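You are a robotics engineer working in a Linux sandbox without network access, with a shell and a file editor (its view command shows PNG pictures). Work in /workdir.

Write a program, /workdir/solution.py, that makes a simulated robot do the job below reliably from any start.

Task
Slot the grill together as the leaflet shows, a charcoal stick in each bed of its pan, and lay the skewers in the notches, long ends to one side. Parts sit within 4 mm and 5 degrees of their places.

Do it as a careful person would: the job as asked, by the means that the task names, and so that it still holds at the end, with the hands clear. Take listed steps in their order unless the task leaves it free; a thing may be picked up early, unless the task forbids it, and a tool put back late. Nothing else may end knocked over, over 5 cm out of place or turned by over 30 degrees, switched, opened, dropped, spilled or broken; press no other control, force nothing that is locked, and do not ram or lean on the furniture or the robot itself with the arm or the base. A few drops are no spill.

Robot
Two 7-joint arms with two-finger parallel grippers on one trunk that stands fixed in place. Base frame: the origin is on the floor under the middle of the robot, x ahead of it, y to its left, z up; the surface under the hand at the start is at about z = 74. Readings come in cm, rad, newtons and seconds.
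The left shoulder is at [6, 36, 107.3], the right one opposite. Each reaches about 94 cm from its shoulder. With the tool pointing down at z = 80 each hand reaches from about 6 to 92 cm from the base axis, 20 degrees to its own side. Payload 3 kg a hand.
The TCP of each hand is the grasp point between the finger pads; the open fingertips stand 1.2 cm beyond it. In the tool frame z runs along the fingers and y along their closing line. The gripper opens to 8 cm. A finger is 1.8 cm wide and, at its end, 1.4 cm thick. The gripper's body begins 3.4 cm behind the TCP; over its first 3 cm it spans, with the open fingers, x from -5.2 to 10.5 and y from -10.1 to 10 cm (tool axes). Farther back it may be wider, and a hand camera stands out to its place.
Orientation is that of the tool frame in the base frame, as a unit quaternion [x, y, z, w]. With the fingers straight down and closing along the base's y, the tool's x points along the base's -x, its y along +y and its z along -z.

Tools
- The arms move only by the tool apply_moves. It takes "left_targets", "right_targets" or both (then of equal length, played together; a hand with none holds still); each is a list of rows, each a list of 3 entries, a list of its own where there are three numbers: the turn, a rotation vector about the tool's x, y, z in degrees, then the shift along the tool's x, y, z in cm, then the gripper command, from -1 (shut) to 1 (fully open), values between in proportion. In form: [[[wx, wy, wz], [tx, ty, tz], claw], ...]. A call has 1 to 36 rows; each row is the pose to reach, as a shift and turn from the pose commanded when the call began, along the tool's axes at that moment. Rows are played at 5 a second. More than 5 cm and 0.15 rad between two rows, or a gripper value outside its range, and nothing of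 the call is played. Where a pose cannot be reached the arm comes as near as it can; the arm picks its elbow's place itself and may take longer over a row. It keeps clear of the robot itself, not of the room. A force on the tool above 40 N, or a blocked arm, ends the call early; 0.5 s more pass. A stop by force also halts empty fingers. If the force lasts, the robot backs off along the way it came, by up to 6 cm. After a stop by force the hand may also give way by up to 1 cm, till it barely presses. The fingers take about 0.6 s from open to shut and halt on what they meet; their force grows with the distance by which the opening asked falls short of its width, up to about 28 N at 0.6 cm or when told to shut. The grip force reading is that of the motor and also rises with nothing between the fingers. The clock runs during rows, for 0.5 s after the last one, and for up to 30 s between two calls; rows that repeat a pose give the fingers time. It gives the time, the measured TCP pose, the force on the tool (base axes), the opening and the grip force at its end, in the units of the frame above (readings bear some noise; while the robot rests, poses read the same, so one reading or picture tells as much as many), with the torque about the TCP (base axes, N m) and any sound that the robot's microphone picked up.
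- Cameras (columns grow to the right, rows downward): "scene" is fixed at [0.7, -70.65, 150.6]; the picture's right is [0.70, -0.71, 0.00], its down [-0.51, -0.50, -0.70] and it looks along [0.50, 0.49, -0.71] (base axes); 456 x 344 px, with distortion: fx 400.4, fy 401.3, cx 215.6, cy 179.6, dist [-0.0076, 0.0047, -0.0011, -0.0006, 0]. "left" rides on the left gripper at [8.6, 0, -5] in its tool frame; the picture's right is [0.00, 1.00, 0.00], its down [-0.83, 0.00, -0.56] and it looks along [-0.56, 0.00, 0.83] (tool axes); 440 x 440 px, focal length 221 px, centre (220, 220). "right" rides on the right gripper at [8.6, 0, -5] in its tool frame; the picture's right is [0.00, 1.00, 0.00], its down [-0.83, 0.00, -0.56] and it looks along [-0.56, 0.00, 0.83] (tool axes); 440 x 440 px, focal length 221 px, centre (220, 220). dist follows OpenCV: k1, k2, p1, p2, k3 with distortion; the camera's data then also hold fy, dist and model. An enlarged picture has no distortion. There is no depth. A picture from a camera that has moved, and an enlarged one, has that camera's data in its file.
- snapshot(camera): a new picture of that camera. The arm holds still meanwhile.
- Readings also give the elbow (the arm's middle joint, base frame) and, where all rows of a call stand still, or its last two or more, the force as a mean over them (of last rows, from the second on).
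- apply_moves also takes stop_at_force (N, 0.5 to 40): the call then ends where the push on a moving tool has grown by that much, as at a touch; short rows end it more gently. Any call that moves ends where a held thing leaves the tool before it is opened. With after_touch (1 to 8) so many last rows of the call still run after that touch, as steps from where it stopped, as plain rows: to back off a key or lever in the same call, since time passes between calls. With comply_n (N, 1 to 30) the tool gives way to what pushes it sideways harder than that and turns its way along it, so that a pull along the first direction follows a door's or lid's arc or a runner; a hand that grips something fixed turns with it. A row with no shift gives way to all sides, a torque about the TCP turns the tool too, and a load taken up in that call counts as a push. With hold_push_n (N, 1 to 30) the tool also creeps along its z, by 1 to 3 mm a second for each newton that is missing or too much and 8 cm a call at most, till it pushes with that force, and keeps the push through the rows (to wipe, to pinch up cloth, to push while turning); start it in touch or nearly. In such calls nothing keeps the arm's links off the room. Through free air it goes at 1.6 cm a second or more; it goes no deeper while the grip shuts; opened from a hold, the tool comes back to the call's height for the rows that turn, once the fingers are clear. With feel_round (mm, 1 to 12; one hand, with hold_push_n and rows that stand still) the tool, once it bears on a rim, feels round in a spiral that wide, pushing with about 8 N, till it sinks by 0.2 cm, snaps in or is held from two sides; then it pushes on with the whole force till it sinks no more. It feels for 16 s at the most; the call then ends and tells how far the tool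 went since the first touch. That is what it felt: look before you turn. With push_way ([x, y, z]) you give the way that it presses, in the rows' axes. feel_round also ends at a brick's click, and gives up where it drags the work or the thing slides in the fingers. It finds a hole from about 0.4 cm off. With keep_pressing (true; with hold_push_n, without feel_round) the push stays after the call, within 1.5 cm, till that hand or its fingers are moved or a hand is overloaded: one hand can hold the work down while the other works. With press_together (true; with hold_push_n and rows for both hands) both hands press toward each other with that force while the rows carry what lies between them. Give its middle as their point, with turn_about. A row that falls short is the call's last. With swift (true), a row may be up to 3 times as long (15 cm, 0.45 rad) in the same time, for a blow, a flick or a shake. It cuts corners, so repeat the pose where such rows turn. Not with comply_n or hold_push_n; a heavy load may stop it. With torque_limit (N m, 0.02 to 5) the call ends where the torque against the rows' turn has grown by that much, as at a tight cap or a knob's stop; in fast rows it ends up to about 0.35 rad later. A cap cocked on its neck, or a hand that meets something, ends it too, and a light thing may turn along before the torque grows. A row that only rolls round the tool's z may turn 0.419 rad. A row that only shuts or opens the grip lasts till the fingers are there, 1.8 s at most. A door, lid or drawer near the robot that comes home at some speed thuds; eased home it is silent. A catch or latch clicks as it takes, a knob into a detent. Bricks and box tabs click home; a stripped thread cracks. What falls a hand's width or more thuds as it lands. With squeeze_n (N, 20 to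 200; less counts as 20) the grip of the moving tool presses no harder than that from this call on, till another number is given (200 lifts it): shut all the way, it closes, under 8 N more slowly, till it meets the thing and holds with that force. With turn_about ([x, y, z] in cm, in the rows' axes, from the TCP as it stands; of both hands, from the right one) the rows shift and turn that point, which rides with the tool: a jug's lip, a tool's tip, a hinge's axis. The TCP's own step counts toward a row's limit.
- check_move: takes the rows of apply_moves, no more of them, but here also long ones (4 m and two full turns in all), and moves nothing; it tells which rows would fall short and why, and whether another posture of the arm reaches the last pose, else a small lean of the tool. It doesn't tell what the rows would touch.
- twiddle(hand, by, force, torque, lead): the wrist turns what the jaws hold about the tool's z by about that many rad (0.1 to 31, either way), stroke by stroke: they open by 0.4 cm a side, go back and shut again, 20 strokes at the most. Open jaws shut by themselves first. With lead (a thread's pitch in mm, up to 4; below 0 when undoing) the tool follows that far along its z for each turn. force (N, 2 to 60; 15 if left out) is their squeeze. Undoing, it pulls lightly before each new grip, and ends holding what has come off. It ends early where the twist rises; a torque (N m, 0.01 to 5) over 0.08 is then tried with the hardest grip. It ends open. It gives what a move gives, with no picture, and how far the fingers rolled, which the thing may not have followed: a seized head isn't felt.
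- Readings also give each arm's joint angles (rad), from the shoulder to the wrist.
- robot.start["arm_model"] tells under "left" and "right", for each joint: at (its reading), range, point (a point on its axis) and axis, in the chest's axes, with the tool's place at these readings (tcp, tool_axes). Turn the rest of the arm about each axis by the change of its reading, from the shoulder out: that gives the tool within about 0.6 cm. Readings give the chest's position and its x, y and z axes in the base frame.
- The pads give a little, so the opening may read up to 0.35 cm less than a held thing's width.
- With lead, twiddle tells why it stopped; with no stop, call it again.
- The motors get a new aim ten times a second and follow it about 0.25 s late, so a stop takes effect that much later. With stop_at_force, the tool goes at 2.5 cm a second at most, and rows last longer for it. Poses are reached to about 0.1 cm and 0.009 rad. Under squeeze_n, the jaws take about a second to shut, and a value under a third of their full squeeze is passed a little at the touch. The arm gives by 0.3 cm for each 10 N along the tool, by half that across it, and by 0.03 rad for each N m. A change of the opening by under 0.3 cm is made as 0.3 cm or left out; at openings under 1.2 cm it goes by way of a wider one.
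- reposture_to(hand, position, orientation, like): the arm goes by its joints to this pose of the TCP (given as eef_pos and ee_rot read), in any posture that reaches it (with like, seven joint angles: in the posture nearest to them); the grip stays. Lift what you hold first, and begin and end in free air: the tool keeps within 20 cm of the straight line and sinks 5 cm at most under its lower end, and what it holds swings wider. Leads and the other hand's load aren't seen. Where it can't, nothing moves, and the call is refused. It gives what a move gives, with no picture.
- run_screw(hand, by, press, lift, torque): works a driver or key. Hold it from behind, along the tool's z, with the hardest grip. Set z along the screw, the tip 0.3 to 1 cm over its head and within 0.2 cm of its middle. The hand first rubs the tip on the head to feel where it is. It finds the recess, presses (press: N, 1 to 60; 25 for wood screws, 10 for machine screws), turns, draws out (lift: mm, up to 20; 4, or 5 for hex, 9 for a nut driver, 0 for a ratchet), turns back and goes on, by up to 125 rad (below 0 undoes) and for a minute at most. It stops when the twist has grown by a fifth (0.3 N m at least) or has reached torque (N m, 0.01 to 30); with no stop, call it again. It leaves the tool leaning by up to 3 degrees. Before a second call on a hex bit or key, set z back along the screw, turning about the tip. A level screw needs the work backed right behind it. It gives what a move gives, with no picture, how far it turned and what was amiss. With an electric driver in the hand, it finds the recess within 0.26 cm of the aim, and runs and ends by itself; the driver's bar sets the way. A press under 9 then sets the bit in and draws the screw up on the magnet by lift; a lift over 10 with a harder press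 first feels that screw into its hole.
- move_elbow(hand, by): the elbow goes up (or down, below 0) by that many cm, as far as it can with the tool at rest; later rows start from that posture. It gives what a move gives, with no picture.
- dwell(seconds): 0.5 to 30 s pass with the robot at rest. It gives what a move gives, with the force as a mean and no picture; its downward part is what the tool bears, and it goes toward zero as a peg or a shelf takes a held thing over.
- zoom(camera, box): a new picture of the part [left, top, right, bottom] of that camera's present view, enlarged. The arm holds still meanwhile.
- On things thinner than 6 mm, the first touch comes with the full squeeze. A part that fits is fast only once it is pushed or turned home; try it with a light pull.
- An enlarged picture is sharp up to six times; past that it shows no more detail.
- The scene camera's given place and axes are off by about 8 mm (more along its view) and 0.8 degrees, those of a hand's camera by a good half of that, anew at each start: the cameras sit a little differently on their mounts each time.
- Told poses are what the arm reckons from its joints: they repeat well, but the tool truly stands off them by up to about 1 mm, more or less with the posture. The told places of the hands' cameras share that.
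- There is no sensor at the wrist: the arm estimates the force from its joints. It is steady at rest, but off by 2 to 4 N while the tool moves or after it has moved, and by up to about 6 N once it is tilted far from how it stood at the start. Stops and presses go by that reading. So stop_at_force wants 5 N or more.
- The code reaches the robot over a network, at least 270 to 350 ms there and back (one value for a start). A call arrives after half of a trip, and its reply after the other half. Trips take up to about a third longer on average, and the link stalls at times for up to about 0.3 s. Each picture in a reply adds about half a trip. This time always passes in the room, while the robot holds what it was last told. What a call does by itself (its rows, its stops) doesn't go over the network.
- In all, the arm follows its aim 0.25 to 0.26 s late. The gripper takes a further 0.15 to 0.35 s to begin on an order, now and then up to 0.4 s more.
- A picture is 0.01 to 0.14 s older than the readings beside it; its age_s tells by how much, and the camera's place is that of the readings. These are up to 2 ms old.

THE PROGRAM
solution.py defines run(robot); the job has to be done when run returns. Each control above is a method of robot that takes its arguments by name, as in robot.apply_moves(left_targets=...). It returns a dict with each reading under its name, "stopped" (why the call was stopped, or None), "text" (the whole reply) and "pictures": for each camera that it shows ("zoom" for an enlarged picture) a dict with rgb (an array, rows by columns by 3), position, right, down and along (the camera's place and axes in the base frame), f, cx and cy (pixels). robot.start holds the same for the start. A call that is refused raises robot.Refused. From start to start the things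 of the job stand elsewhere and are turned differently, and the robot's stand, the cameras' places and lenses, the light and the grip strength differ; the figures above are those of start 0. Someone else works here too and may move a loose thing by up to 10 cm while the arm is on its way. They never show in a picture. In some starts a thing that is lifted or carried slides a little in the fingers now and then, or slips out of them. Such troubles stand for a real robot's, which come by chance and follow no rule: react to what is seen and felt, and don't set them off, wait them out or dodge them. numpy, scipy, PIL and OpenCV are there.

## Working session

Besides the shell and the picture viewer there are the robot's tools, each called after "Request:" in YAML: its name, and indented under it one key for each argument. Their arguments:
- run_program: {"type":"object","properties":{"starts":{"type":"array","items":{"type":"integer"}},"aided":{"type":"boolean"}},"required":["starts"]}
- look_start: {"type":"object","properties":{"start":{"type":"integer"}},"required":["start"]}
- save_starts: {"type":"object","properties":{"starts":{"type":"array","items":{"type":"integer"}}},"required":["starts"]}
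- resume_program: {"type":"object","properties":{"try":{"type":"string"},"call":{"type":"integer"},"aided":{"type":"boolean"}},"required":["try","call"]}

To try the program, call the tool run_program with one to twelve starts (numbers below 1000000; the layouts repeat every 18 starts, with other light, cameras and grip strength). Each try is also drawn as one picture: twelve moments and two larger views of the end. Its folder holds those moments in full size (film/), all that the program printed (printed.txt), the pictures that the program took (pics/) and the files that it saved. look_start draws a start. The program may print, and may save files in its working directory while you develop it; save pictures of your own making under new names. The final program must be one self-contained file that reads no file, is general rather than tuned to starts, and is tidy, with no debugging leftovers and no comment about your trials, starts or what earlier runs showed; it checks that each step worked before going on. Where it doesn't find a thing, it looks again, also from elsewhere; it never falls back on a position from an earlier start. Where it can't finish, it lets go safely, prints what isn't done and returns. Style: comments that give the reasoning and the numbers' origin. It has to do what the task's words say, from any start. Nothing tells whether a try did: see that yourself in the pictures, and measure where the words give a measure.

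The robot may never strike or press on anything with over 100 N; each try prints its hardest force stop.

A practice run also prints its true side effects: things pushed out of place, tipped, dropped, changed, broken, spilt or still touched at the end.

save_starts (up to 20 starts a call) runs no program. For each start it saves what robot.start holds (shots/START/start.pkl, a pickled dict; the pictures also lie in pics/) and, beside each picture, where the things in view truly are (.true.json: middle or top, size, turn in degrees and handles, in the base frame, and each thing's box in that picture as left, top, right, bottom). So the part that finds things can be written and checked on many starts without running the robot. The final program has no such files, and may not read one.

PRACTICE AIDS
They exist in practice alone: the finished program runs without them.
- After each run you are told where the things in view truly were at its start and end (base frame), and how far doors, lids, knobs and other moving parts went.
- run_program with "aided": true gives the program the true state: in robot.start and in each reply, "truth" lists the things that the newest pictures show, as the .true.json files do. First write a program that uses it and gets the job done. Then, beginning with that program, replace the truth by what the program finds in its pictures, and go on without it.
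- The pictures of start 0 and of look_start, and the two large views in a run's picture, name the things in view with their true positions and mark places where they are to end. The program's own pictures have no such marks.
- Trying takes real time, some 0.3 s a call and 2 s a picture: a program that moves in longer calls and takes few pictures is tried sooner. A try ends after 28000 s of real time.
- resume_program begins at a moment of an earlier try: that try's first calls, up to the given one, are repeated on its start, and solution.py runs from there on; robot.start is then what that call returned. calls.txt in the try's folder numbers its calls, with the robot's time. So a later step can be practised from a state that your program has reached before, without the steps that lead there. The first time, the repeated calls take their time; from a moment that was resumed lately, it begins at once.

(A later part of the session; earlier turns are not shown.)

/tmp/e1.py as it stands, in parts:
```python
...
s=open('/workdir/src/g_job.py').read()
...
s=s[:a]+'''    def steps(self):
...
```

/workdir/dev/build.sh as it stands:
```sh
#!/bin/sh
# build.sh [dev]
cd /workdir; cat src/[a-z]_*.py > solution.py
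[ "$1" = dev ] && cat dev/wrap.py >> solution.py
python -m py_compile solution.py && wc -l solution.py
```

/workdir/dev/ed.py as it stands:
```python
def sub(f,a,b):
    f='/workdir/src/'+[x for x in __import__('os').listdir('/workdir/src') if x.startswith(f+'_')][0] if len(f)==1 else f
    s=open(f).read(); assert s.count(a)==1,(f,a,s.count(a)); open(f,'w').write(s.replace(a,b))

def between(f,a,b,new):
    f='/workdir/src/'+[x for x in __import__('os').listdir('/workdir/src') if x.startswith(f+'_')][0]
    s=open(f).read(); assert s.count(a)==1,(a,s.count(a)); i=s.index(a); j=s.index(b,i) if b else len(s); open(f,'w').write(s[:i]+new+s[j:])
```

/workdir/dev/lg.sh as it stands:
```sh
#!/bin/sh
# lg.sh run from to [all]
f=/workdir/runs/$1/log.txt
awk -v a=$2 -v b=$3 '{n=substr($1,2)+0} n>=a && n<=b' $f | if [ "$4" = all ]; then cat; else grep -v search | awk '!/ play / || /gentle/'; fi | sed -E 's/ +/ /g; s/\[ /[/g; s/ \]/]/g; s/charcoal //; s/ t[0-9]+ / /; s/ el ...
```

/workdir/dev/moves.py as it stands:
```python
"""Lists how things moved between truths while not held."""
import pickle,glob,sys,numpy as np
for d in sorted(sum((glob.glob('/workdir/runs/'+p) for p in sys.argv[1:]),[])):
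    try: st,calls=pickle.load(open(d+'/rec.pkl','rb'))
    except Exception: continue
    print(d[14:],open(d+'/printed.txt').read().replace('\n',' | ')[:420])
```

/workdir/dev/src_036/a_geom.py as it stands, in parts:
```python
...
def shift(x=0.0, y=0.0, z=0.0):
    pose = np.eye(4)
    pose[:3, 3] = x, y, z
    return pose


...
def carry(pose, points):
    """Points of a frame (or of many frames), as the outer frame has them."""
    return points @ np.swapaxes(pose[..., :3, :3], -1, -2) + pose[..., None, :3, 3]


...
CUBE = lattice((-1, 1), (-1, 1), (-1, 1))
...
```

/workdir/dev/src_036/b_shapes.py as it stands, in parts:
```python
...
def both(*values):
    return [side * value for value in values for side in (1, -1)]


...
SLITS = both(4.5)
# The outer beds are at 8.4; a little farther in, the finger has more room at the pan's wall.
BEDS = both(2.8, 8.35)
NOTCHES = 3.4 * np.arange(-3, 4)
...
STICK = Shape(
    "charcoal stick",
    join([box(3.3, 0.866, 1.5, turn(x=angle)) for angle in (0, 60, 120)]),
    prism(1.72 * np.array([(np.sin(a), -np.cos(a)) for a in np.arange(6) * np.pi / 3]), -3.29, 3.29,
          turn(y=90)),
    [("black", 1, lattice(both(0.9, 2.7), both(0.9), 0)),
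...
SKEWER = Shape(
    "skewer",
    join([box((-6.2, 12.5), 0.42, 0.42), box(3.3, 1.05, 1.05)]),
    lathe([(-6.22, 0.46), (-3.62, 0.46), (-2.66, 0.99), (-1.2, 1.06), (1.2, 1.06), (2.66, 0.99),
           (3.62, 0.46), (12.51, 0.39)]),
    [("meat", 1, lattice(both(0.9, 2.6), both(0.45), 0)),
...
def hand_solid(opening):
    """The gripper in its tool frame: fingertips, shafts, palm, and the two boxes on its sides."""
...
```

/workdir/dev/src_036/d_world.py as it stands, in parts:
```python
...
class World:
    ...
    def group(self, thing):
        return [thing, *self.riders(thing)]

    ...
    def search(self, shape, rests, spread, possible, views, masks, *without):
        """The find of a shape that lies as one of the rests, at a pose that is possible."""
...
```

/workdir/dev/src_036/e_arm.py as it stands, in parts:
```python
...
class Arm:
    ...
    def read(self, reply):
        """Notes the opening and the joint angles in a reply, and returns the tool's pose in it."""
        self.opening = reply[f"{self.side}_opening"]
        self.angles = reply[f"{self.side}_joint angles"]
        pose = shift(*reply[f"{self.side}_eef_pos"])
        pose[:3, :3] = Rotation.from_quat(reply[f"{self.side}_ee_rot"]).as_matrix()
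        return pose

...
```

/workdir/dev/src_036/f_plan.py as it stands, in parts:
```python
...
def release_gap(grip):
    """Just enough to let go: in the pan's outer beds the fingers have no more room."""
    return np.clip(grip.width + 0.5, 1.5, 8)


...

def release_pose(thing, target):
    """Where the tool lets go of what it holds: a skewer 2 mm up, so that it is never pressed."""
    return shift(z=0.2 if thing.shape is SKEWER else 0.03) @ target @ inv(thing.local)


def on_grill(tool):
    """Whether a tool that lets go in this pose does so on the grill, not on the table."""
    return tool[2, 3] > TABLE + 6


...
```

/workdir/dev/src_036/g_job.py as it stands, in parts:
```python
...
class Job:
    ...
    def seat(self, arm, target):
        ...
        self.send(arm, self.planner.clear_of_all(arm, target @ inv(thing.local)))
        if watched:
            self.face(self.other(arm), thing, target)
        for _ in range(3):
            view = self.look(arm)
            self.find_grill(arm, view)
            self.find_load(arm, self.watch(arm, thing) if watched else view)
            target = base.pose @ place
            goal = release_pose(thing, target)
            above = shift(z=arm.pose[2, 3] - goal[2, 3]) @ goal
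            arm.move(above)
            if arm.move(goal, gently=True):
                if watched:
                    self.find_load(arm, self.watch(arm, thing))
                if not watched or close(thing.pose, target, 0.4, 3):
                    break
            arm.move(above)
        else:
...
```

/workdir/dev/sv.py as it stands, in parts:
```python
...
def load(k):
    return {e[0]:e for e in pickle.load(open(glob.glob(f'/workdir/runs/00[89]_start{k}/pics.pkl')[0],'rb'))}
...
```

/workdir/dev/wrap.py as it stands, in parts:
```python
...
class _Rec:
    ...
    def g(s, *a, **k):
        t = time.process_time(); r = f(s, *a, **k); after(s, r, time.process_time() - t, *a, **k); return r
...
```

```bash
cd /workdir && ls runs/036_start52 && python - <<'E'
import pickle
st,calls=pickle.load(open('/workdir/runs/036_start52/rec.pkl','rb'))
for c in calls[::-1]:
    if c[2].get('truth'):
        for t in c[2]['truth'][:3]: print(t)
        break
E
grep -E "fit (skewer|charcoal stick|pan) 8" runs/036_start52/log.txt | tail -14 | sed -E 's/ +/ /g' | cut -c1-170
```

```text
calls.txt
film
film.png
fits.pkl
log.txt
pics
printed.txt
rec.pkl
solution.py
{'name': 'grill base', 'centre': [69.2, -6.7, 76.0], 'size': [30.0, 15.0, 4.0], 'yaw': -88.0, 'tilt': 0, 'foot_top_z': [74.0, 78.0]}
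{'name': 'grill end plate', 'centre': [68.9, 5.8, 80.6], 'size': [0.3, 12.0, 10.0], 'yaw': -88.0, 'tilt': 0, 'foot_top_z': [75.6, 85.6]}
{'name': 'notched side plate', 'centre': [64.7, -6.8, 84.4], 'size': [29.0, 0.3, 7.6], 'yaw': -88.0, 'tilt': 0, 'foot_top_z': [80.6, 88.2]}
#27 t52 fit charcoal stick 8 [58.46 35.97 75.5 ] y164.7 step [-0.01 -0.05 -0. 0. -0. -4.42] sup 0.96 err [-0.04 -0.03 -0. ]
#27 t52 fit charcoal stick 8 [71. 33.61 75.49] y-44.9 step [ -0.31 0.08 -0.01 -0. 0. -10.73] sup 0.94 err [-0.1 0.01 -0.01]
#27 t52 fit charcoal stick 8 [71.03 33.56 75.5 ] y-39.5 step [-0.26 0.05 -0. 0. 0. -5.27] sup 0.73 err [-0.07 -0.04 -0. ]
#27 t52 fit charcoal stick 8 [85.69 3.48 75.46] y176.0 step [ 0.12 0.14 -0.04 0. -0. -5.78] sup 0.86 err [-0.11 -0.02 -0.04]
#27 t52 fit charcoal stick 8 [85.72 3.49 75.5 ] y178.6 step [ 0.09 0.12 -0. 0. -0. -3.24] sup 0.73 err [-0.08 -0.01 -0. ]
#27 t52 fit charcoal stick 8 [79.92 32.76 75.47] y7.8 step [-0.39 0.07 -0.03 0. 0. -7.04] sup 0.90 err [-0.08 -0.04 -0.03]
#27 t52 fit charcoal stick 8 [80.01 32.78 75.5 ] y10.5 step [-0.3 0.06 -0. 0. 0. -4.31] sup 0.81 err [ 0.01 -0.02 -0. ]
#427 t1072 fit skewer 8 [68.96 3.53 87.51] y-178.7 step [-0.03 -0.05 -0.09 0. -0.42 0.25] sup 0.90 err [-0.09 3.46 -0.09]
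#427 t1072 fit skewer 8 [ 69.51 -13.44 87.58] y-178.7 step [-0.05 -0.05 -0.01 -0. -0.21 0.21] sup 0.83 err [-0.04 -0.01 -0.02]
#427 t1072 fit skewer 8 [69.08 -3.24 87.56] y-178.7 step [-0.04 -0.01 -0.04 -0.02 -0.74 0.07] sup 0.82 err [-0.07 0.09 -0.03]
#427 t1072 fit skewer 8 [69.23 -6.65 87.58] y-178.8 step [-0.08 0.02 -0.01 -0. -0.53 -0.19] sup 0.75 err [-0.02 -0.01 -0.01]
#427 t1072 fit skewer 8 [69.02 0.16 87.54] y-178.7 step [ 0.04 0.02 -0.06 0. -0.29 -0.09] sup 0.88 err [-0.03 0.09 -0.05]
#427 t1072 fit skewer 8 [ 69.25 -10.05 87.6 ] y-178.8 step [-0. 0. 0. 0. -0.33 0.13] sup 0.76 err [-0.1 -0.02 0. ]
#427 t1072 fit skewer 8 [ 69.37 -16.86 87.56] y-178.5 step [-0.06 -0. -0.04 -0.01 -0.32 0.3 ] sup 0.77 err [-0.08 -0.04 -0.03]
```

```bash
cd /workdir && cat > dev/final.py <<'E'
import pickle,sys,glob,numpy as np
np.set_printoptions(precision=2,suppress=True,linewidth=200)
for r in sorted(sum((glob.glob('/workdir/runs/'+a) for a in sys.argv[1:]),[])):
    try: st,calls=pickle.load(open(r+'/rec.pkl','rb'))
    except Exception: continue
    if 'built and laid' not in open(r+'/printed.txt').read(): continue
    T=[c[2]['truth'] for c in calls[-25:] if c[2].get('truth')]
    if not T: continue
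    seen={}
    for t in sum(T,[]): seen[(t['name'],round(t['centre'][0]),round(t['centre'][1]))]=t
    L=list(seen.values()); g=lambda n:[t for t in L if t['name']==n]
    b=g('grill base')[0]; e=g('grill end plate'); d=np.subtract(e[0]['centre'],e[1]['centre'])[:2]; x=d/np.linalg.norm(d); y=np.array([-x[1],x[0]])
    o=(np.array(b['centre'][:2])+(np.add(e[0]['centre'],e[1]['centre'])[:2]))/3
    loc=lambda t:np.array([(t['centre'][:2]-o)@x,(t['centre'][:2]-o)@y])
    p=loc(g('charcoal pan')[0]); S=np.array(sorted([loc(t) for t in g('charcoal stick')],key=lambda v:v[0]))
    nb=lambda v:v-np.array([min((-8.4,-2.8,2.8,8.4),key=lambda k:abs(k-v[0])),0])
    E=np.array([nb(v) for v in S]); K=np.array([loc(t) for t in g('pork skewer')]); K=np.c_[(K[:,0]+1.7)%3.4-1.7,abs(K[:,1])-3.15]
    print(r[-11:],'pan',p,'st x',E[:,0],'y',E[:,1],'max base %.2f pan %.2f'%(np.linalg.norm(E,axis=1).max(),np.linalg.norm(E-p,axis=1).max()),'sk %.2f'%np.linalg.norm(K,axis=1).max(),len(K))
E
python dev/final.py '020_*' '026_*' '035_*' '036_*'; python -c "
import json,glob
f=glob.glob('/workdir/shots/0/pics/*scene*true.json')[0]; d=json.load(open(f)); print(type(d), (list(d.keys()) if isinstance(d,dict) else [sorted(x.keys()) for x in d[:2]]))"
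```

```text
020_start22 pan [-0.07  0.01] st x [ 0.17 -0.09 -0.15 -0.21] y [-0.02 -0.05 -0.02  0.02] max base 0.21 pan 0.24 sk 0.09 6
020_start23 pan [-0.06  0.07] st x [ 0.11 -0.07 -0.15 -0.24] y [ 0.06  0.11  0.04 -0.02] max base 0.24 pan 0.20 sk 0.10 6
020_start25 pan [-0.23  0.01] st x [ 0.05 -0.23 -0.33 -0.32] y [-0.1   0.08  0.05 -0.09] max base 0.34 pan 0.30 sk 0.16 6
020_start28 pan [-0.04 -0.06] st x [ 0.03 -0.15 -0.22 -0.21] y [ 0.   -0.1  -0.   -0.12] max base 0.24 pan 0.19 sk 0.13 6
026_start37 pan [-0.06  0.11] st x [ 0.01 -0.07 -0.15 -0.22] y [0.07 0.03 0.09 0.25] max base 0.33 pan 0.21 sk 0.16 6
026_start38 pan [-0.11 -0.06] st x [ 0.14 -0.22 -0.19 -0.27] y [-0.14 -0.06 -0.03 -0.08] max base 0.28 pan 0.26 sk 0.14 6
026_start40 pan [0.11 0.09] st x [ 0.14 -0.02  0.02 -0.03] y [-0.01  0.04 -0.04  0.1 ] max base 0.14 pan 0.16 sk 0.09 6
026_start41 pan [0.04 0.06] st x [ 0.11 -0.08 -0.05 -0.03] y [0.06 0.01 0.04 0.06] max base 0.13 pan 0.13 sk 0.32 7
035_start42 pan [-0.16 -0.13] st x [-0.12 -0.26 -0.32 -0.37] y [-0.26 -0.23 -0.16 -0.09] max base 0.38 pan 0.22 sk 0.30 6
035_start43 pan [-0.03  0.04] st x [ 0.06 -0.03 -0.12 -0.12] y [0.13 0.1  0.07 0.04] max base 0.15 pan 0.13 sk 0.18 6
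035_start44 pan [ 0.02 -0.07] st x [ 0.16  0.07 -0.03 -0.12] y [-0.05 -0.03 -0.11 -0.09] max base 0.17 pan 0.14 sk 0.08 6
035_start45 pan [-0.1  -0.03] st x [ 0.1 -0.1 -0.2 -0.2] y [ 0.03 -0.04 -0.12 -0.1 ] max base 0.23 pan 0.21 sk 0.09 6
035_start47 pan [-0.13  0.01] st x [-0.07 -0.35 -0.23 -0.2 ] y [ 0.01  0.   -0.05 -0.09] max base 0.35 pan 0.22 sk 0.09 6
036_start48 pan [-0.04 -0.1 ] st x [ 0.06 -0.04 -0.04 -0.13] y [-0.07 -0.09 -0.11 -0.13] max base 0.19 pan 0.10 sk 0.15 6
036_start49 pan [0.   0.07] st x [ 0.1  0.   0.  -0.1] y [0.1  0.08 0.06 0.03] max base 0.14 pan 0.11 sk 0.22 6
036_start50 pan [0.07 0.04] st x [-0.04  0.06 -0.03 -0.13] y [ 0.1   0.06  0.01 -0.14] max base 0.18 pan 0.26 sk 0.20 6
036_start51 pan [-0.11  0.09] st x [-0.13 -0.21 -0.1  -0.29] y [ 0.09 -0.02  0.09  0.08] max base 0.30 pan 0.18 sk 0.09 6
036_start52 pan [-0.2   0.04] st x [ 0.1  -0.2  -0.29 -0.4 ] y [0.07 0.02 0.16 0.01] max base 0.40 pan 0.30 sk 0.15 6
036_start53 pan [0.04 0.03] st x [ 0.18 -0.08 -0.13 -0.3 ] y [0.02 0.08 0.12 0.06] max base 0.31 pan 0.34 sk 0.13 6
<class 'dict'> ['time_s', 'things']
```

```bash
cd /workdir && for r in 036_start52 036_start53; do grep -E "PLAN|fit (charcoal stick|pan|base) 1 " runs/$r/log.txt | awk '/PLAN/{on=($0~/ (pan|stick) cost/)} on' | awk '/PLAN/ || !/75\.[45]/' | sed -E 's/ +/ /g; s/\[ /[/g; s/ \]/]/g; s/charcoal //; s/ t[0-9]+ / /; s/-0\. /0 /g; s/ cost.* to / to /; s/ grip/ g/' | cut -c1-130; done
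```

```text
#27 PLAN left stick to [78. 18. 75.5] y-90.0 g [-0.29 0. -0.55 0. 28. 0.] 0.5s
#89 PLAN right pan to [69.24 -6.73 80.51] y-88.4 g [0. 3.85 -2.5 0 0 -180.] 0.8s
#98 fit pan 1 [47.25 -7.79 74.] y-83.1 step [0.12 0.21 0 -0.01 -0.02 0.67] sup 0.80 err [0.05 -0.09 -0.]
#108 fit base 1 [69.15 -6.71 73.97] y91.7 step [0.03 0.09 -0.03 0 0 0.09] sup 0.88 err [-0.05 -0.01 -0.03]
#109 fit base 1 [69.16 -6.71 73.95] y91.7 step [0. -0.01 -0.05 -0.04 -0.01 -0.05] sup 0.91 err [-0.04 -0.01 -0.05]
#109 fit pan 1 [69.32 -6.77 88.16] y-88.1 step [0 -0.02 -0.02 0.22 0.11 0.03] sup 0.92 err [0.02 0.02 -0.04]
#112 fit base 1 [69.21 -6.71 73.93] y91.6 step [0. -0.06 -0.07 -0.01 -0.02 -0.07] sup 0.85 err [0.01 -0.01 -0.07]
#112 fit pan 1 [69.1 -6.71 80.63] y-88.6 step [0. -0.04 0.13 -0.09 0.01 -0.29] sup 0.84 err [-0.09 -0.01 -0.07]
#115 fit base 1 [69.22 -6.71 73.93] y91.6 step [-0.01 -0.06 -0.07 -0.01 -0.03 -0.08] sup 0.85 err [0.01 -0.01 -0.07]
#115 fit pan 1 [69.1 -6.73 80.41] y-88.6 step [0.02 -0.05 -0.06 -0.12 -0.13 -0.29] sup 0.93 err [-0.09 -0.02 -0.09]
#115 PLAN left stick to [69.31 -15.07 82.33] y1.4 g [0.09 0. -0.61 12.56 0. -179.56] 0.6s
#132 fit pan 1 [69.14 -6.77 80.41] y-88.3 step [0.04 0.04 -0.01 -0.01 0.01 0.31] sup 0.91 err [-0.06 -0.06 -0.09]
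#132 fit stick 1 [69.4 -15.1 86.9] y1.4 step [0.02 0 0. 0. 0.07 0.12] sup 0.96 err [0 -0.1 -0.1]
#137 fit stick 1 [69.35 -15. 82.33] y1.9 step [-0.05 0.11 0. 0. 0. 0.14] sup 0.89 err [-0.05 -0.1 -0.07]
#137 PLAN left stick to [69.23 -9.56 82.31] y-178.3 g [0. 0. -0.62 0 0 -180.] 0.5s
#153 fit pan 1 [69.19 -6.97 80.38] y-88.6 step [0.21 0.04 -0.03 0. 0.03 -0.28] sup 0.92 err [-0.01 -0.07 -0.12]
#153 fit stick 1 [69.27 -9.61 86.78] y-178.1 step [-0.06 0 -0.04 0.02 -0.25 0.15] sup 0.95 err [-0.03 -0.11 -0.12]
#158 fit stick 1 [69.28 -9.76 82.29] y-179.0 step [-0.02 0 0. 0 0. -0.45] sup 0.96 err [-0.02 -0.06 -0.11]
#158 PLAN left stick to [69.12 -4.17 82.27] y-178.6 g [-1.1 0. -0.62 0. 0. 0.] 0.7s
#173 fit pan 1 [69.15 -7. 80.4] y-88.3 step [0.02 -0.04 0.02 -0.01 0.01 0.29] sup 0.85 err [-0.04 -0.1 -0.1]
#173 fit stick 1 [69.23 -4.15 86.79] y-178.2 step [0.02 0.01 -0.04 0.01 0.19 0.01] sup 0.93 err [0.03 -0.05 -0.11]
#178 fit stick 1 [69. -4.23 82.3] y-178.2 step [0.08 0.03 0.01 0. 0 0.13] sup 0.97 err [-0.1 -0.03 -0.1]
#178 PLAN left stick to [68.91 1.35 82.29] y1.7 g [0. 0. -0.62 0. 0. 12.] 0.6s
#194 fit pan 1 [69.19 -6.97 80.39] y-88.5 step [-0.02 0.04 -0.01 0 0. -0.23] sup 0.91 err [0 -0.07 -0.11]
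#194 fit stick 1 [68.86 1.4 86.67] y2.0 step [0.02 0. -0.07 -0.04 0.15 0.34] sup 0.97 err [-0.04 0. -0.03]
#199 fit stick 1 [69. 1.31 82.28] y1.7 step [0.02 -0.07 0. 0. 0 0.24] sup 0.96 err [0. 0.01 -0.12]
#27 PLAN left stick to [45. -24. 75.5] y-60.0 g [0. -0.14 -0.38 -15.69 15.69 89.] 7.4s
#42 PLAN left stick to [54. -27. 75.5] y180.0 g [-0.09 0 -0.61 -12.56 0 -179.56] 3.9s
#115 PLAN left pan to [66.59 2.81 80.46] y-173.4 g [0. -3.85 -2.5 0. 0. 0.] 0.7s
#120 fit pan 1 [62.2 -18.82 73.91] y172.3 step [-0.04 -0.11 -0.09 0 -0.01 0.07] sup 0.89 err [-0.1 0.08 -0.09]
#130 fit base 1 [66.44 2.73 74.03] y-173.3 step [0.16 0.06 0.03 -0.02 -0.01 0.03] sup 0.88 err [-0.16 -0.07 0.03]
#131 fit base 1 [66.44 2.71 74.04] y-173.3 step [0. 0.02 0.04 -0.04 -0.03 -0.] sup 0.89 err [-0.16 -0.09 0.04]
#131 fit pan 1 [66.42 2.9 88.03] y-173.4 step [0.12 -0.02 0.01 -0.2 -0.12 -0.01] sup 0.89 err [-0.19 -0.01 0.03]
#134 fit base 1 [66.44 2.71 74.03] y-173.3 step [0 0.02 0.03 -0.01 -0.03 0.03] sup 0.80 err [-0.16 -0.09 0.03]
#134 fit pan 1 [66.42 2.68 80.6] y-173.4 step [0.02 0.05 0.03 0.04 -0.33 -0.04] sup 0.92 err [-0.17 -0.02 -0.]
#137 fit base 1 [66.45 2.72 74.03] y-173.3 step [-0.01 0.01 0.03 -0.02 -0.03 0.03] sup 0.79 err [-0.15 -0.08 0.03]
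#137 fit pan 1 [66.45 2.64 80.5] y-173.1 step [0 0.08 -0.03 -0.04 -0.12 0.21] sup 0.89 err [-0.15 -0.06 0.]
#137 PLAN left stick to [74.74 3.64 82.38] y-83.1 g [0. 0. -0.62 0. 0. 0.] 0.5s
#153 fit pan 1 [66.65 2.7 80.42] y-173.2 step [-0.2 -0.04 -0.08 0 0.01 -0.09] sup 0.86 err [0.05 0. -0.08]
#153 fit stick 1 [74.77 3.56 86.84] y-83.1 step [0.04 0.01 -0.06 0.02 0.33 -0.03] sup 0.94 err [-0.03 0.06 -0.06]
#158 fit stick 1 [74.91 3.73 82.3] y-83.4 step [-0.04 -0.03 0 0 0 -0.23] sup 0.93 err [0.01 0.03 -0.1]
#158 PLAN left stick to [69.43 3.03 82.31] y-83.2 g [0. 0. -0.62 0. 0. 0.] 0.5s
#173 fit pan 1 [66.81 2.73 80.41] y-173.5 step [-0.17 0 -0.01 0.01 0.01 -0.27] sup 0.89 err [0.02 0.03 -0.09]
#173 fit stick 1 [69.39 2.97 86.85] y-83.1 step [0.08 0.01 -0.05 0.02 0.22 0.01] sup 0.93 err [-0.01 0.07 -0.05]
#178 fit stick 1 [69.65 3.05 82.3] y-83.5 step [0. 0.05 0. 0 0 -0.03] sup 0.88 err [-0.05 -0.05 -0.1]
#178 PLAN right stick to [64.04 2.41 82.31] y-83.5 g [0. 0. -0.62 0 0 -180.] 0.4s
#193 fit pan 1 [66.72 2.67 80.46] y-173.4 step [0.1 0.05 0.06 0. 0.02 0.12] sup 0.90 err [-0.07 -0.04 -0.04]
#193 fit stick 1 [64.04 2.41 86.93] y-84.0 step [-0.05 0.01 0.07 0.04 -0.24 -0.09] sup 0.97 err [-0.06 -0.09 0.03]
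#198 fit stick 1 [63.88 2.31 82.37] y-83.6 step [0.02 -0.07 0. 0. 0. -0.21] sup 0.96 err [-0.12 -0.09 -0.03]
#198 PLAN right stick to [58.43 1.7 82.38] y96.6 g [0.09 0. -0.61 0. -8. 0.] 0.4s
#213 fit pan 1 [66.74 2.66 80.46] y-173.5 step [-0.01 0. 0 0.01 0. -0.12] sup 0.91 err [-0.06 -0.04 -0.04]
#213 fit stick 1 [58.38 1.72 86.85] y96.9 step [0.1 -0.01 -0.13 -0.02 0.25 0.18] sup 0.94 err [-0.12 -0.08 0.05]
#218 fit stick 1 [58.46 1.66 82.38] y96.4 step [-0.05 -0.01 0. 0 0 -0.1] sup 0.97 err [-0.14 -0.04 -0.02]
```

```bash
cd /workdir && dev/lg.sh 036_start52 132 137 all | grep play; dev/lg.sh 036_start52 194 199 all | grep play;  dev/lg.sh 036_start53 153 158 all | grep play; python - <<'E'
import pickle,numpy as np
for r,ns in (('036_start52',(131,132,137,153,158,173,178,194,199)),('036_start53',(153,158,173,178,193,198,213,218))):
    st,calls=pickle.load(open(f'/workdir/runs/{r}/rec.pkl','rb'))
    for n in ns:
        T=calls[n-1][2].get('truth')
        if T: print(r,n,[(t['name'][-5:],t['centre'][:2]) for t in T if 'charcoal' in t['name'] and t['centre'][2]>80])
E
```

```text
#133 play l 3 [69.29 -15.11 87.51] y1.6 off 0.09 0.4 op 3.36 F [2.8, -0.4, 0.2] 
#134 play l 14 [69.29 -15.11 82.96] y1.6 off 0.05 0.4 op 3.36 F [3.3, -0.1, -0.7]
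#135 play l 2 [69.29 -15.11 82.96] y1.6 off 0.03 0.3 op 3.78 F [3.3, 0.0, -0.4] 
#136 play l 5 [68.18 -15.12 90.89] y1.6 off 0.07 0.3 op 3.78 F [1.5, -1.7, 0.1] 
#195 play l 3 [68.96 1.38 87.36] y-178.8 off 0.06 0.3 op 3.36 F [1.1, -0.1, -0.1] 
#196 play l 13 [68.96 1.38 83.] y-178.8 off 0.03 0.3 op 3.36 F [2.0, -1.3, 1.0]
#197 play l 2 [68.96 1.38 83.] y-178.8 off 0.09 0.2 op 3.76 F [2.2, -1.1, 0.6] 
#198 play l 5 [68.95 1.38 91.] y-178.8 off 0.06 0.3 op 3.76 F [1.2, 0.2, -0.8] 
#154 play l 3 [74.93 3.73 87.52] y96.8 off 0.03 0.2 op 3.36 F [-2.0, -1.4, -1.0] 
#155 play l 14 [74.93 3.73 83.01] y96.8 off 0.08 0.2 op 3.36 F [0.3, -1.7, -1.0]
#156 play l 2 [74.93 3.73 83.01] y96.8 off 0.07 0.2 op 3.76 F [0.0, -2.3, -0.3] 
#157 play l 5 [74.95 3.77 91.01] y96.8 off 0.06 0.1 op 3.76 F [-1.0, -0.1, -0.9] 
036_start52 132 [('l pan', [69.2, -6.7]), ('stick', [69.4, -15.0])]
036_start52 137 [('l pan', [69.2, -6.9]), ('stick', [69.4, -14.9])]
036_start52 153 [('l pan', [69.2, -6.9]), ('stick', [69.3, -9.5]), ('stick', [69.4, -14.9])]
036_start52 158 [('l pan', [69.2, -6.9]), ('stick', [69.3, -9.7]), ('stick', [69.4, -15.0])]
036_start52 173 [('l pan', [69.2, -6.9]), ('stick', [69.3, -9.7]), ('stick', [69.4, -15.0]), ('stick', [69.2, -4.1])]
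036_start52 178 [('l pan', [69.2, -6.9]), ('stick', [69.3, -9.7]), ('stick', [69.4, -15.0]), ('stick', [69.1, -4.2])]
036_start52 194 [('l pan', [69.2, -6.9]), ('stick', [69.3, -9.7]), ('stick', [69.4, -15.0]), ('stick', [68.9, 1.4]), ('stick', [69.1, -4.2])]
036_start52 199 [('l pan', [69.2, -6.9]), ('stick', [69.3, -9.7]), ('stick', [69.4, -15.0]), ('stick', [69.0, 1.3]), ('stick', [69.1, -4.2])]
036_start53 153 [('l pan', [66.6, 2.7]), ('stick', [74.8, 3.5])]
036_start53 158 [('l pan', [66.8, 2.7]), ('stick', [74.9, 3.7])]
036_start53 173 [('l pan', [66.8, 2.7]), ('stick', [69.4, 2.9]), ('stick', [74.9, 3.7])]
036_start53 178 [('l pan', [66.8, 2.7]), ('stick', [69.7, 3.1]), ('stick', [74.9, 3.7])]
036_start53 193 [('l pan', [66.8, 2.7]), ('stick', [69.7, 3.1]), ('stick', [64.1, 2.5]), ('stick', [74.9, 3.7])]
036_start53 198 [('l pan', [66.8, 2.7]), ('stick', [69.7, 3.1]), ('stick', [64.0, 2.4]), ('stick', [74.9, 3.7])]
036_start53 213 [('l pan', [66.8, 2.7]), ('stick', [69.7, 3.1]), ('stick', [58.5, 1.8]), ('stick', [64.0, 2.4]), ('stick', [74.9, 3.7])]
036_start53 218 [('l pan', [66.6, 2.7]), ('stick', [69.5, 3.0]), ('stick', [58.6, 1.7]), ('stick', [63.9, 2.3]), ('stick', [74.8, 3.7])]
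```

```bash
cd /workdir && python - <<'E'
import glob,re,numpy as np
for r in sorted(glob.glob('runs/0[1-3]*_start*')):
    try: L=open(r+'/log.txt').read().splitlines()
    except: continue
    for l in L:
        m=re.search(r'fit (charcoal stick|stick|pan|end plate|side plate|skewer) 1 \[([^\]]*)\].*step \[([^\]]*)\] sup ([\d.]+)',l)
        if m:
            p=np.array(m.group(2).split(),float); s=np.array(m.group(3).split(),float)
            air={'pan':84,'end plate':79,'side plate':84,'skewer':89}.get(m.group(1),84.5)
            if p[2]>air and float(m.group(4))>0.6 and (np.linalg.norm(s[:3])>(0.35 if m.group(1)!='skewer' else 1) or np.linalg.norm(s[3:])>(3 if m.group(1)!='skewer' else 7)): print(r[5:],l.split()[0],m.group(1),s.round(2),m.group(4))
E
```

```text
016_start17 #397 skewer [-3.01 -0.08 -0.84  0.42 -2.37  0.39] 0.66
016_start6 #199 charcoal stick [-0.   -0.01 -0.34  0.1  -3.56  0.25] 0.95
017_start15 #269 skewer [-0.08 -0.03 -1.06  0.35 -4.2   0.22] 0.75
017_start15 #269 skewer [-0.1  -0.03 -1.1   0.35 -4.58  0.3 ] 0.63
017_start15 #323 skewer [-0.04 -0.03 -1.04 -0.07 -4.49  0.21] 0.77
017_start15 #323 skewer [-0.06 -0.03 -1.1  -0.07 -4.92  0.25] 0.77
017_start18 #57 end plate [-0.04 -0.03 -0.44  0.25 -0.42  0.02] 0.95
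017_start20 #227 skewer [ 0.29  0.04 -1.08  0.09 -6.32 -0.17] 0.79
017_start20 #245 skewer [-0.11  0.04 -1.22  0.02 -5.68 -0.15] 0.78
017_start20 #245 skewer [-0.25  0.04 -1.36  0.02 -8.46 -0.14] 0.82
017_start20 #350 skewer [ 0.78  0.05 -1.1   0.22 -0.78 -0.18] 0.66
017_start20 #350 skewer [ 0.53  0.06 -1.21  0.22 -0.61 -0.18] 0.78
017_start6 #58 end plate [-0.01 -0.06 -0.43 -0.05  0.43 -0.09] 0.95
017_start6 #81 end plate [ 0.07  0.07 -0.42 -0.41 -0.66 -0.22] 0.96
017_start9 #99 pan [-0.33 -0.07 -0.24 -0.67 -0.39 -0.25] 0.95
017_start9 #155 charcoal stick [ 0.48 -0.01 -0.12 -0.1  -2.11 -0.07] 0.91
018_start22 #320 skewer [ 0.57 -0.04 -0.97 -0.12 -2.95  0.06] 0.62
018_start22 #320 skewer [ 0.24 -0.04 -1.03 -0.12 -3.75  0.13] 0.67
018_start22 #360 skewer [ 0.19 -0.03 -1.    0.19 -3.17 -0.26] 0.81
018_start22 #365 skewer [ 0.47 -0.05 -0.91 -0.06 -3.61 -0.04] 0.69
018_start22 #365 skewer [-0.09 -0.05 -1.01 -0.06 -4.57  0.03] 0.72
018_start22 #410 skewer [-0.31 -0.04 -0.95  0.36 -1.01 -0.05] 0.69
018_start23 #85 pan [ 0.06 -0.17 -0.73  1.74 -0.15 -0.03] 0.97
018_start25 #156 charcoal stick [ 0.84  0.03 -0.12 -0.    2.82  0.41] 0.84
018_start25 #161 charcoal stick [ 0.84  0.04 -0.14 -0.    3.65  0.58] 0.82
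018_start28 #265 skewer [ 0.46 -0.12 -1.43 -0.09 -1.54  0.01] 0.68
018_start28 #265 skewer [ 0.4  -0.12 -1.48 -0.09 -2.07  0.08] 0.73
018_start28 #326 skewer [-0.02 -0.06 -1.16  0.09 -2.14 -0.08] 0.74
018_start28 #326 skewer [-0.03 -0.06 -1.2   0.09 -2.41 -0.04] 0.73
018_start28 #347 skewer [-0.11 -0.07 -1.12  0.16 -4.28  0.2 ] 0.69
018_start28 #347 skewer [-0.11 -0.07 -1.15  0.16 -4.47  0.25] 0.71
020_start22 #61 end plate [-0.01 -0.06 -0.76 -0.06  0.24  0.  ] 0.93
020_start6 #169 end plate [ 0.68  0.07 -0.8  -0.22 -3.56 -0.07] 0.92
025_start13 #100 end plate [-0.1  -0.06 -0.38  0.3   0.   -0.37] 0.96
025_start13 #205 pan [-0.2   0.13 -0.31  0.71  0.52 -0.56] 0.86
025_start2 #300 charcoal stick [-0.35 -0.    0.02 -0.02  0.58 -0.24] 0.97
026_start36 #82 end plate [ 0.08 -0.1  -0.72  0.18  0.26 -0.04] 0.97
026_start37 #201 charcoal stick [ 0.09  0.04 -0.47  0.58 -0.47 -0.08] 0.75
026_start38 #251 side plate [-0.04  0.02 -0.36 -0.   -0.   -0.27] 0.91
033_start36 #412 side plate [-0.22  0.4  -0.06  0.25 -0.23 -0.91] 0.96
033_start36 #588 skewer [-0.03  0.04 -1.35  0.26 -8.64 -0.29] 0.92
034_start36 #93 side plate [-0.08  0.45 -0.01  0.43 -0.   -0.76] 0.96
035_start42 #494 skewer [-1.1   0.04  0.89 -0.05 16.35 -0.58] 0.78
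035_start42 #576 skewer [ 0.29 -0.   -1.03 -0.13 -5.2  -0.23] 0.72
035_start44 #66 end plate [-0.02 -0.06 -0.61 -0.15 -0.12 -0.  ] 0.98
036_start50 #267 side plate [-0.18  0.21 -0.25  0.05 -0.66  1.45] 0.87
036_start53 #86 end plate [ 0.01  0.03 -0.35 -0.09  0.27  0.  ] 0.98
```

```bash
cd /workdir && grep -E "PLAN|TROUBLE|REPLY|SEARCH" runs/036_start50/log.txt | head -14 | sed -E 's/ +/ /g' | cut -c1-200; python dev/moves.py '036_*' | cut -c1-250
```

```text
#27 t54 PLAN left end plate cost 0.1 from [49.15 10.54 74.8 ] y0.4 to [ 53.96 -23.58 75.6 ] y-1.4 grip [ 0. 0. -7. 0. 0. 0.] 9.8s
#36 t106 REPLY stopped in row 4 (left hand): the held thing left the tool; the commanded pose is now the measured one []
#36 t106 TROUBLE the end plate slipped out of the fingers
#55 t148 PLAN left end plate cost 0.1 from [49.13 10.62 74.71] y0.5 to [ 53.96 -23.57 75.6 ] y-1.4 grip [ 0. 0. -7. 0. 0. 0.] 8.8s
#76 t212 PLAN right end plate cost 0.0 from [49.11 14.43 74.77] y0.4 to [54.51 1.28 75.6 ] y-1.4 grip [ 0. 0. -7. 0. 0. 0.] 9.3s
#88 t258 REPLY stopped in row 4 (right hand): the held thing left the tool; the commanded pose is now the measured one []
#88 t258 TROUBLE the end plate slipped out of the fingers
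#109 t311 PLAN right end plate cost 0.0 from [49.08 14.59 74.72] y0.8 to [54.58 1.43 75.59] y-1.5 grip [ 0. 0. -7. 0. 0. 0.] 5.8s
#128 t371 PLAN left pan cost 0.1 from [39.07 -9.57 73.96] y-89.5 to [ 54.28 -11.14 80.55] y-91.3 grip [ 0. 3.85 -2.5 0. 0. 0. ] 5.3s
#150 t429 PLAN left charcoal stick cost 0.1 from [72.24 27.22 75.5 ] y-123.1 to [ 53.89 -19.59 82.47] y178.0 grip [ 0. 0. -0.62 0. 0. 0. ] 5.2s
#170 t480 PLAN left charcoal stick cost 0.2 from [51.82 34.73 75.49] y-42.8 to [ 54.12 -14.02 82.35] y-1.7 grip [ 0. 0. -0.62 0. 0. 0. ] 4.9s
#190 t529 PLAN right charcoal stick cost 2.1 from [32.12 33.79 75.49] y-1.0 to [54.28 -8.42 82.32] y-1.6 grip [ 0. 0. -0.62 0. 0. 0. ] 5.1s
#215 t596 PLAN right charcoal stick cost 4.9 from [35.43 12.69 75.5 ] y-56.1 to [36. 6. 75.5] y-60.0 grip [ -2.37 -0. -0.6 -25.05 -0. -178.25] 7.6s
#232 t641 PLAN right charcoal stick cost 0.1 from [36.06 6.13 75.49] y-60.1 to [54.44 -2.88 82.47] y-1.6 grip [ 0. 0. -0.62 -0. -0. -180. ] 4.9s
036_start48 The grill is built and laid. | calls 396 time 983 cpu 70 | 
036_start49 The grill is built and laid. | calls 420 time 1076 cpu 66 | 
036_start50 #36 Trouble: the end plate slipped out of the fingers. | #88 Trouble: the end plate slipped out of the fingers. | The grill is built and laid. | calls 478 time 1306 cpu 166 | 
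036_start51 The grill is built and laid. | calls 489 time 1194 cpu 74 | 
036_start52 The grill is built and laid. | calls 427 time 1072 cpu 60 | 
036_start53 The grill is built and laid. | calls 410 time 990 cpu 71 | 
```

```bash
cd /workdir && python - <<'E'
exec(open('/workdir/dev/ed.py').read())
between('f','def release_pose','def on_grill','''def release_pose(thing, target, outer_bed=False):
    """Where the tool lets go of what it holds: a skewer 2 mm up, so that it is never pressed.

    In an outer bed a finger would push the pan aside by its end wall. So the fingertips stay at
    the rim, 5 mm over the middle of a stick in its bed, and the stick slides down between them.
    """
    tool, rise = target @ inv(thing.local), 0.2 if thing.shape is SKEWER else 0.03
    if outer_bed:
        tips = carry(tool @ hand_solid(0), CUBE)[..., 2].min()
        rise = np.clip(target[2, 3] + 0.55 - tips, rise, 1.3)
    return shift(z=rise) @ tool


''')
sub('f','''    """Just enough to let go: in the pan's outer beds the fingers have no more room."""''','''    """Just enough to let go: between the pan's beds the fingers have no more room."""''')
sub('b','''# The outer beds are at 8.4; a little farther in, the finger has more room at the pan's wall.
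BEDS = both(2.8, 8.35)''','''BEDS = both(2.8, 8.4)''')
sub('g','''            goal = release_pose(thing, target)
            above''','''            goal = release_pose(thing, target, thing.shape is STICK and abs(place[0, 3]) > 6)
            above''')
E
dev/build.sh dev; cp -r src dev/src_037; time python dev/dry.py q 1 2>&1 | tail -4 | cut -c1-220
```

```text
2138 solution.py
   Lc>12 [86.26  5.58] -137 -> [69. 39.] 30 at [ 0.31 -0.14  0.52] axis [-0.49  0.23 -0.84] 0.9s
The grill is built and laid.
1 Lc>12 Re0 Re0 Lp0 Lc0 Lc0 Lc0 Lc2 Ls0 Ls0 Rk1 Rk1 Rk0 Rk1 Rk0 Rk0 Rk1 calls 281 rows 2866 12s
real	0m15.405s
user	0m14.972s
sys	0m0.280s
```

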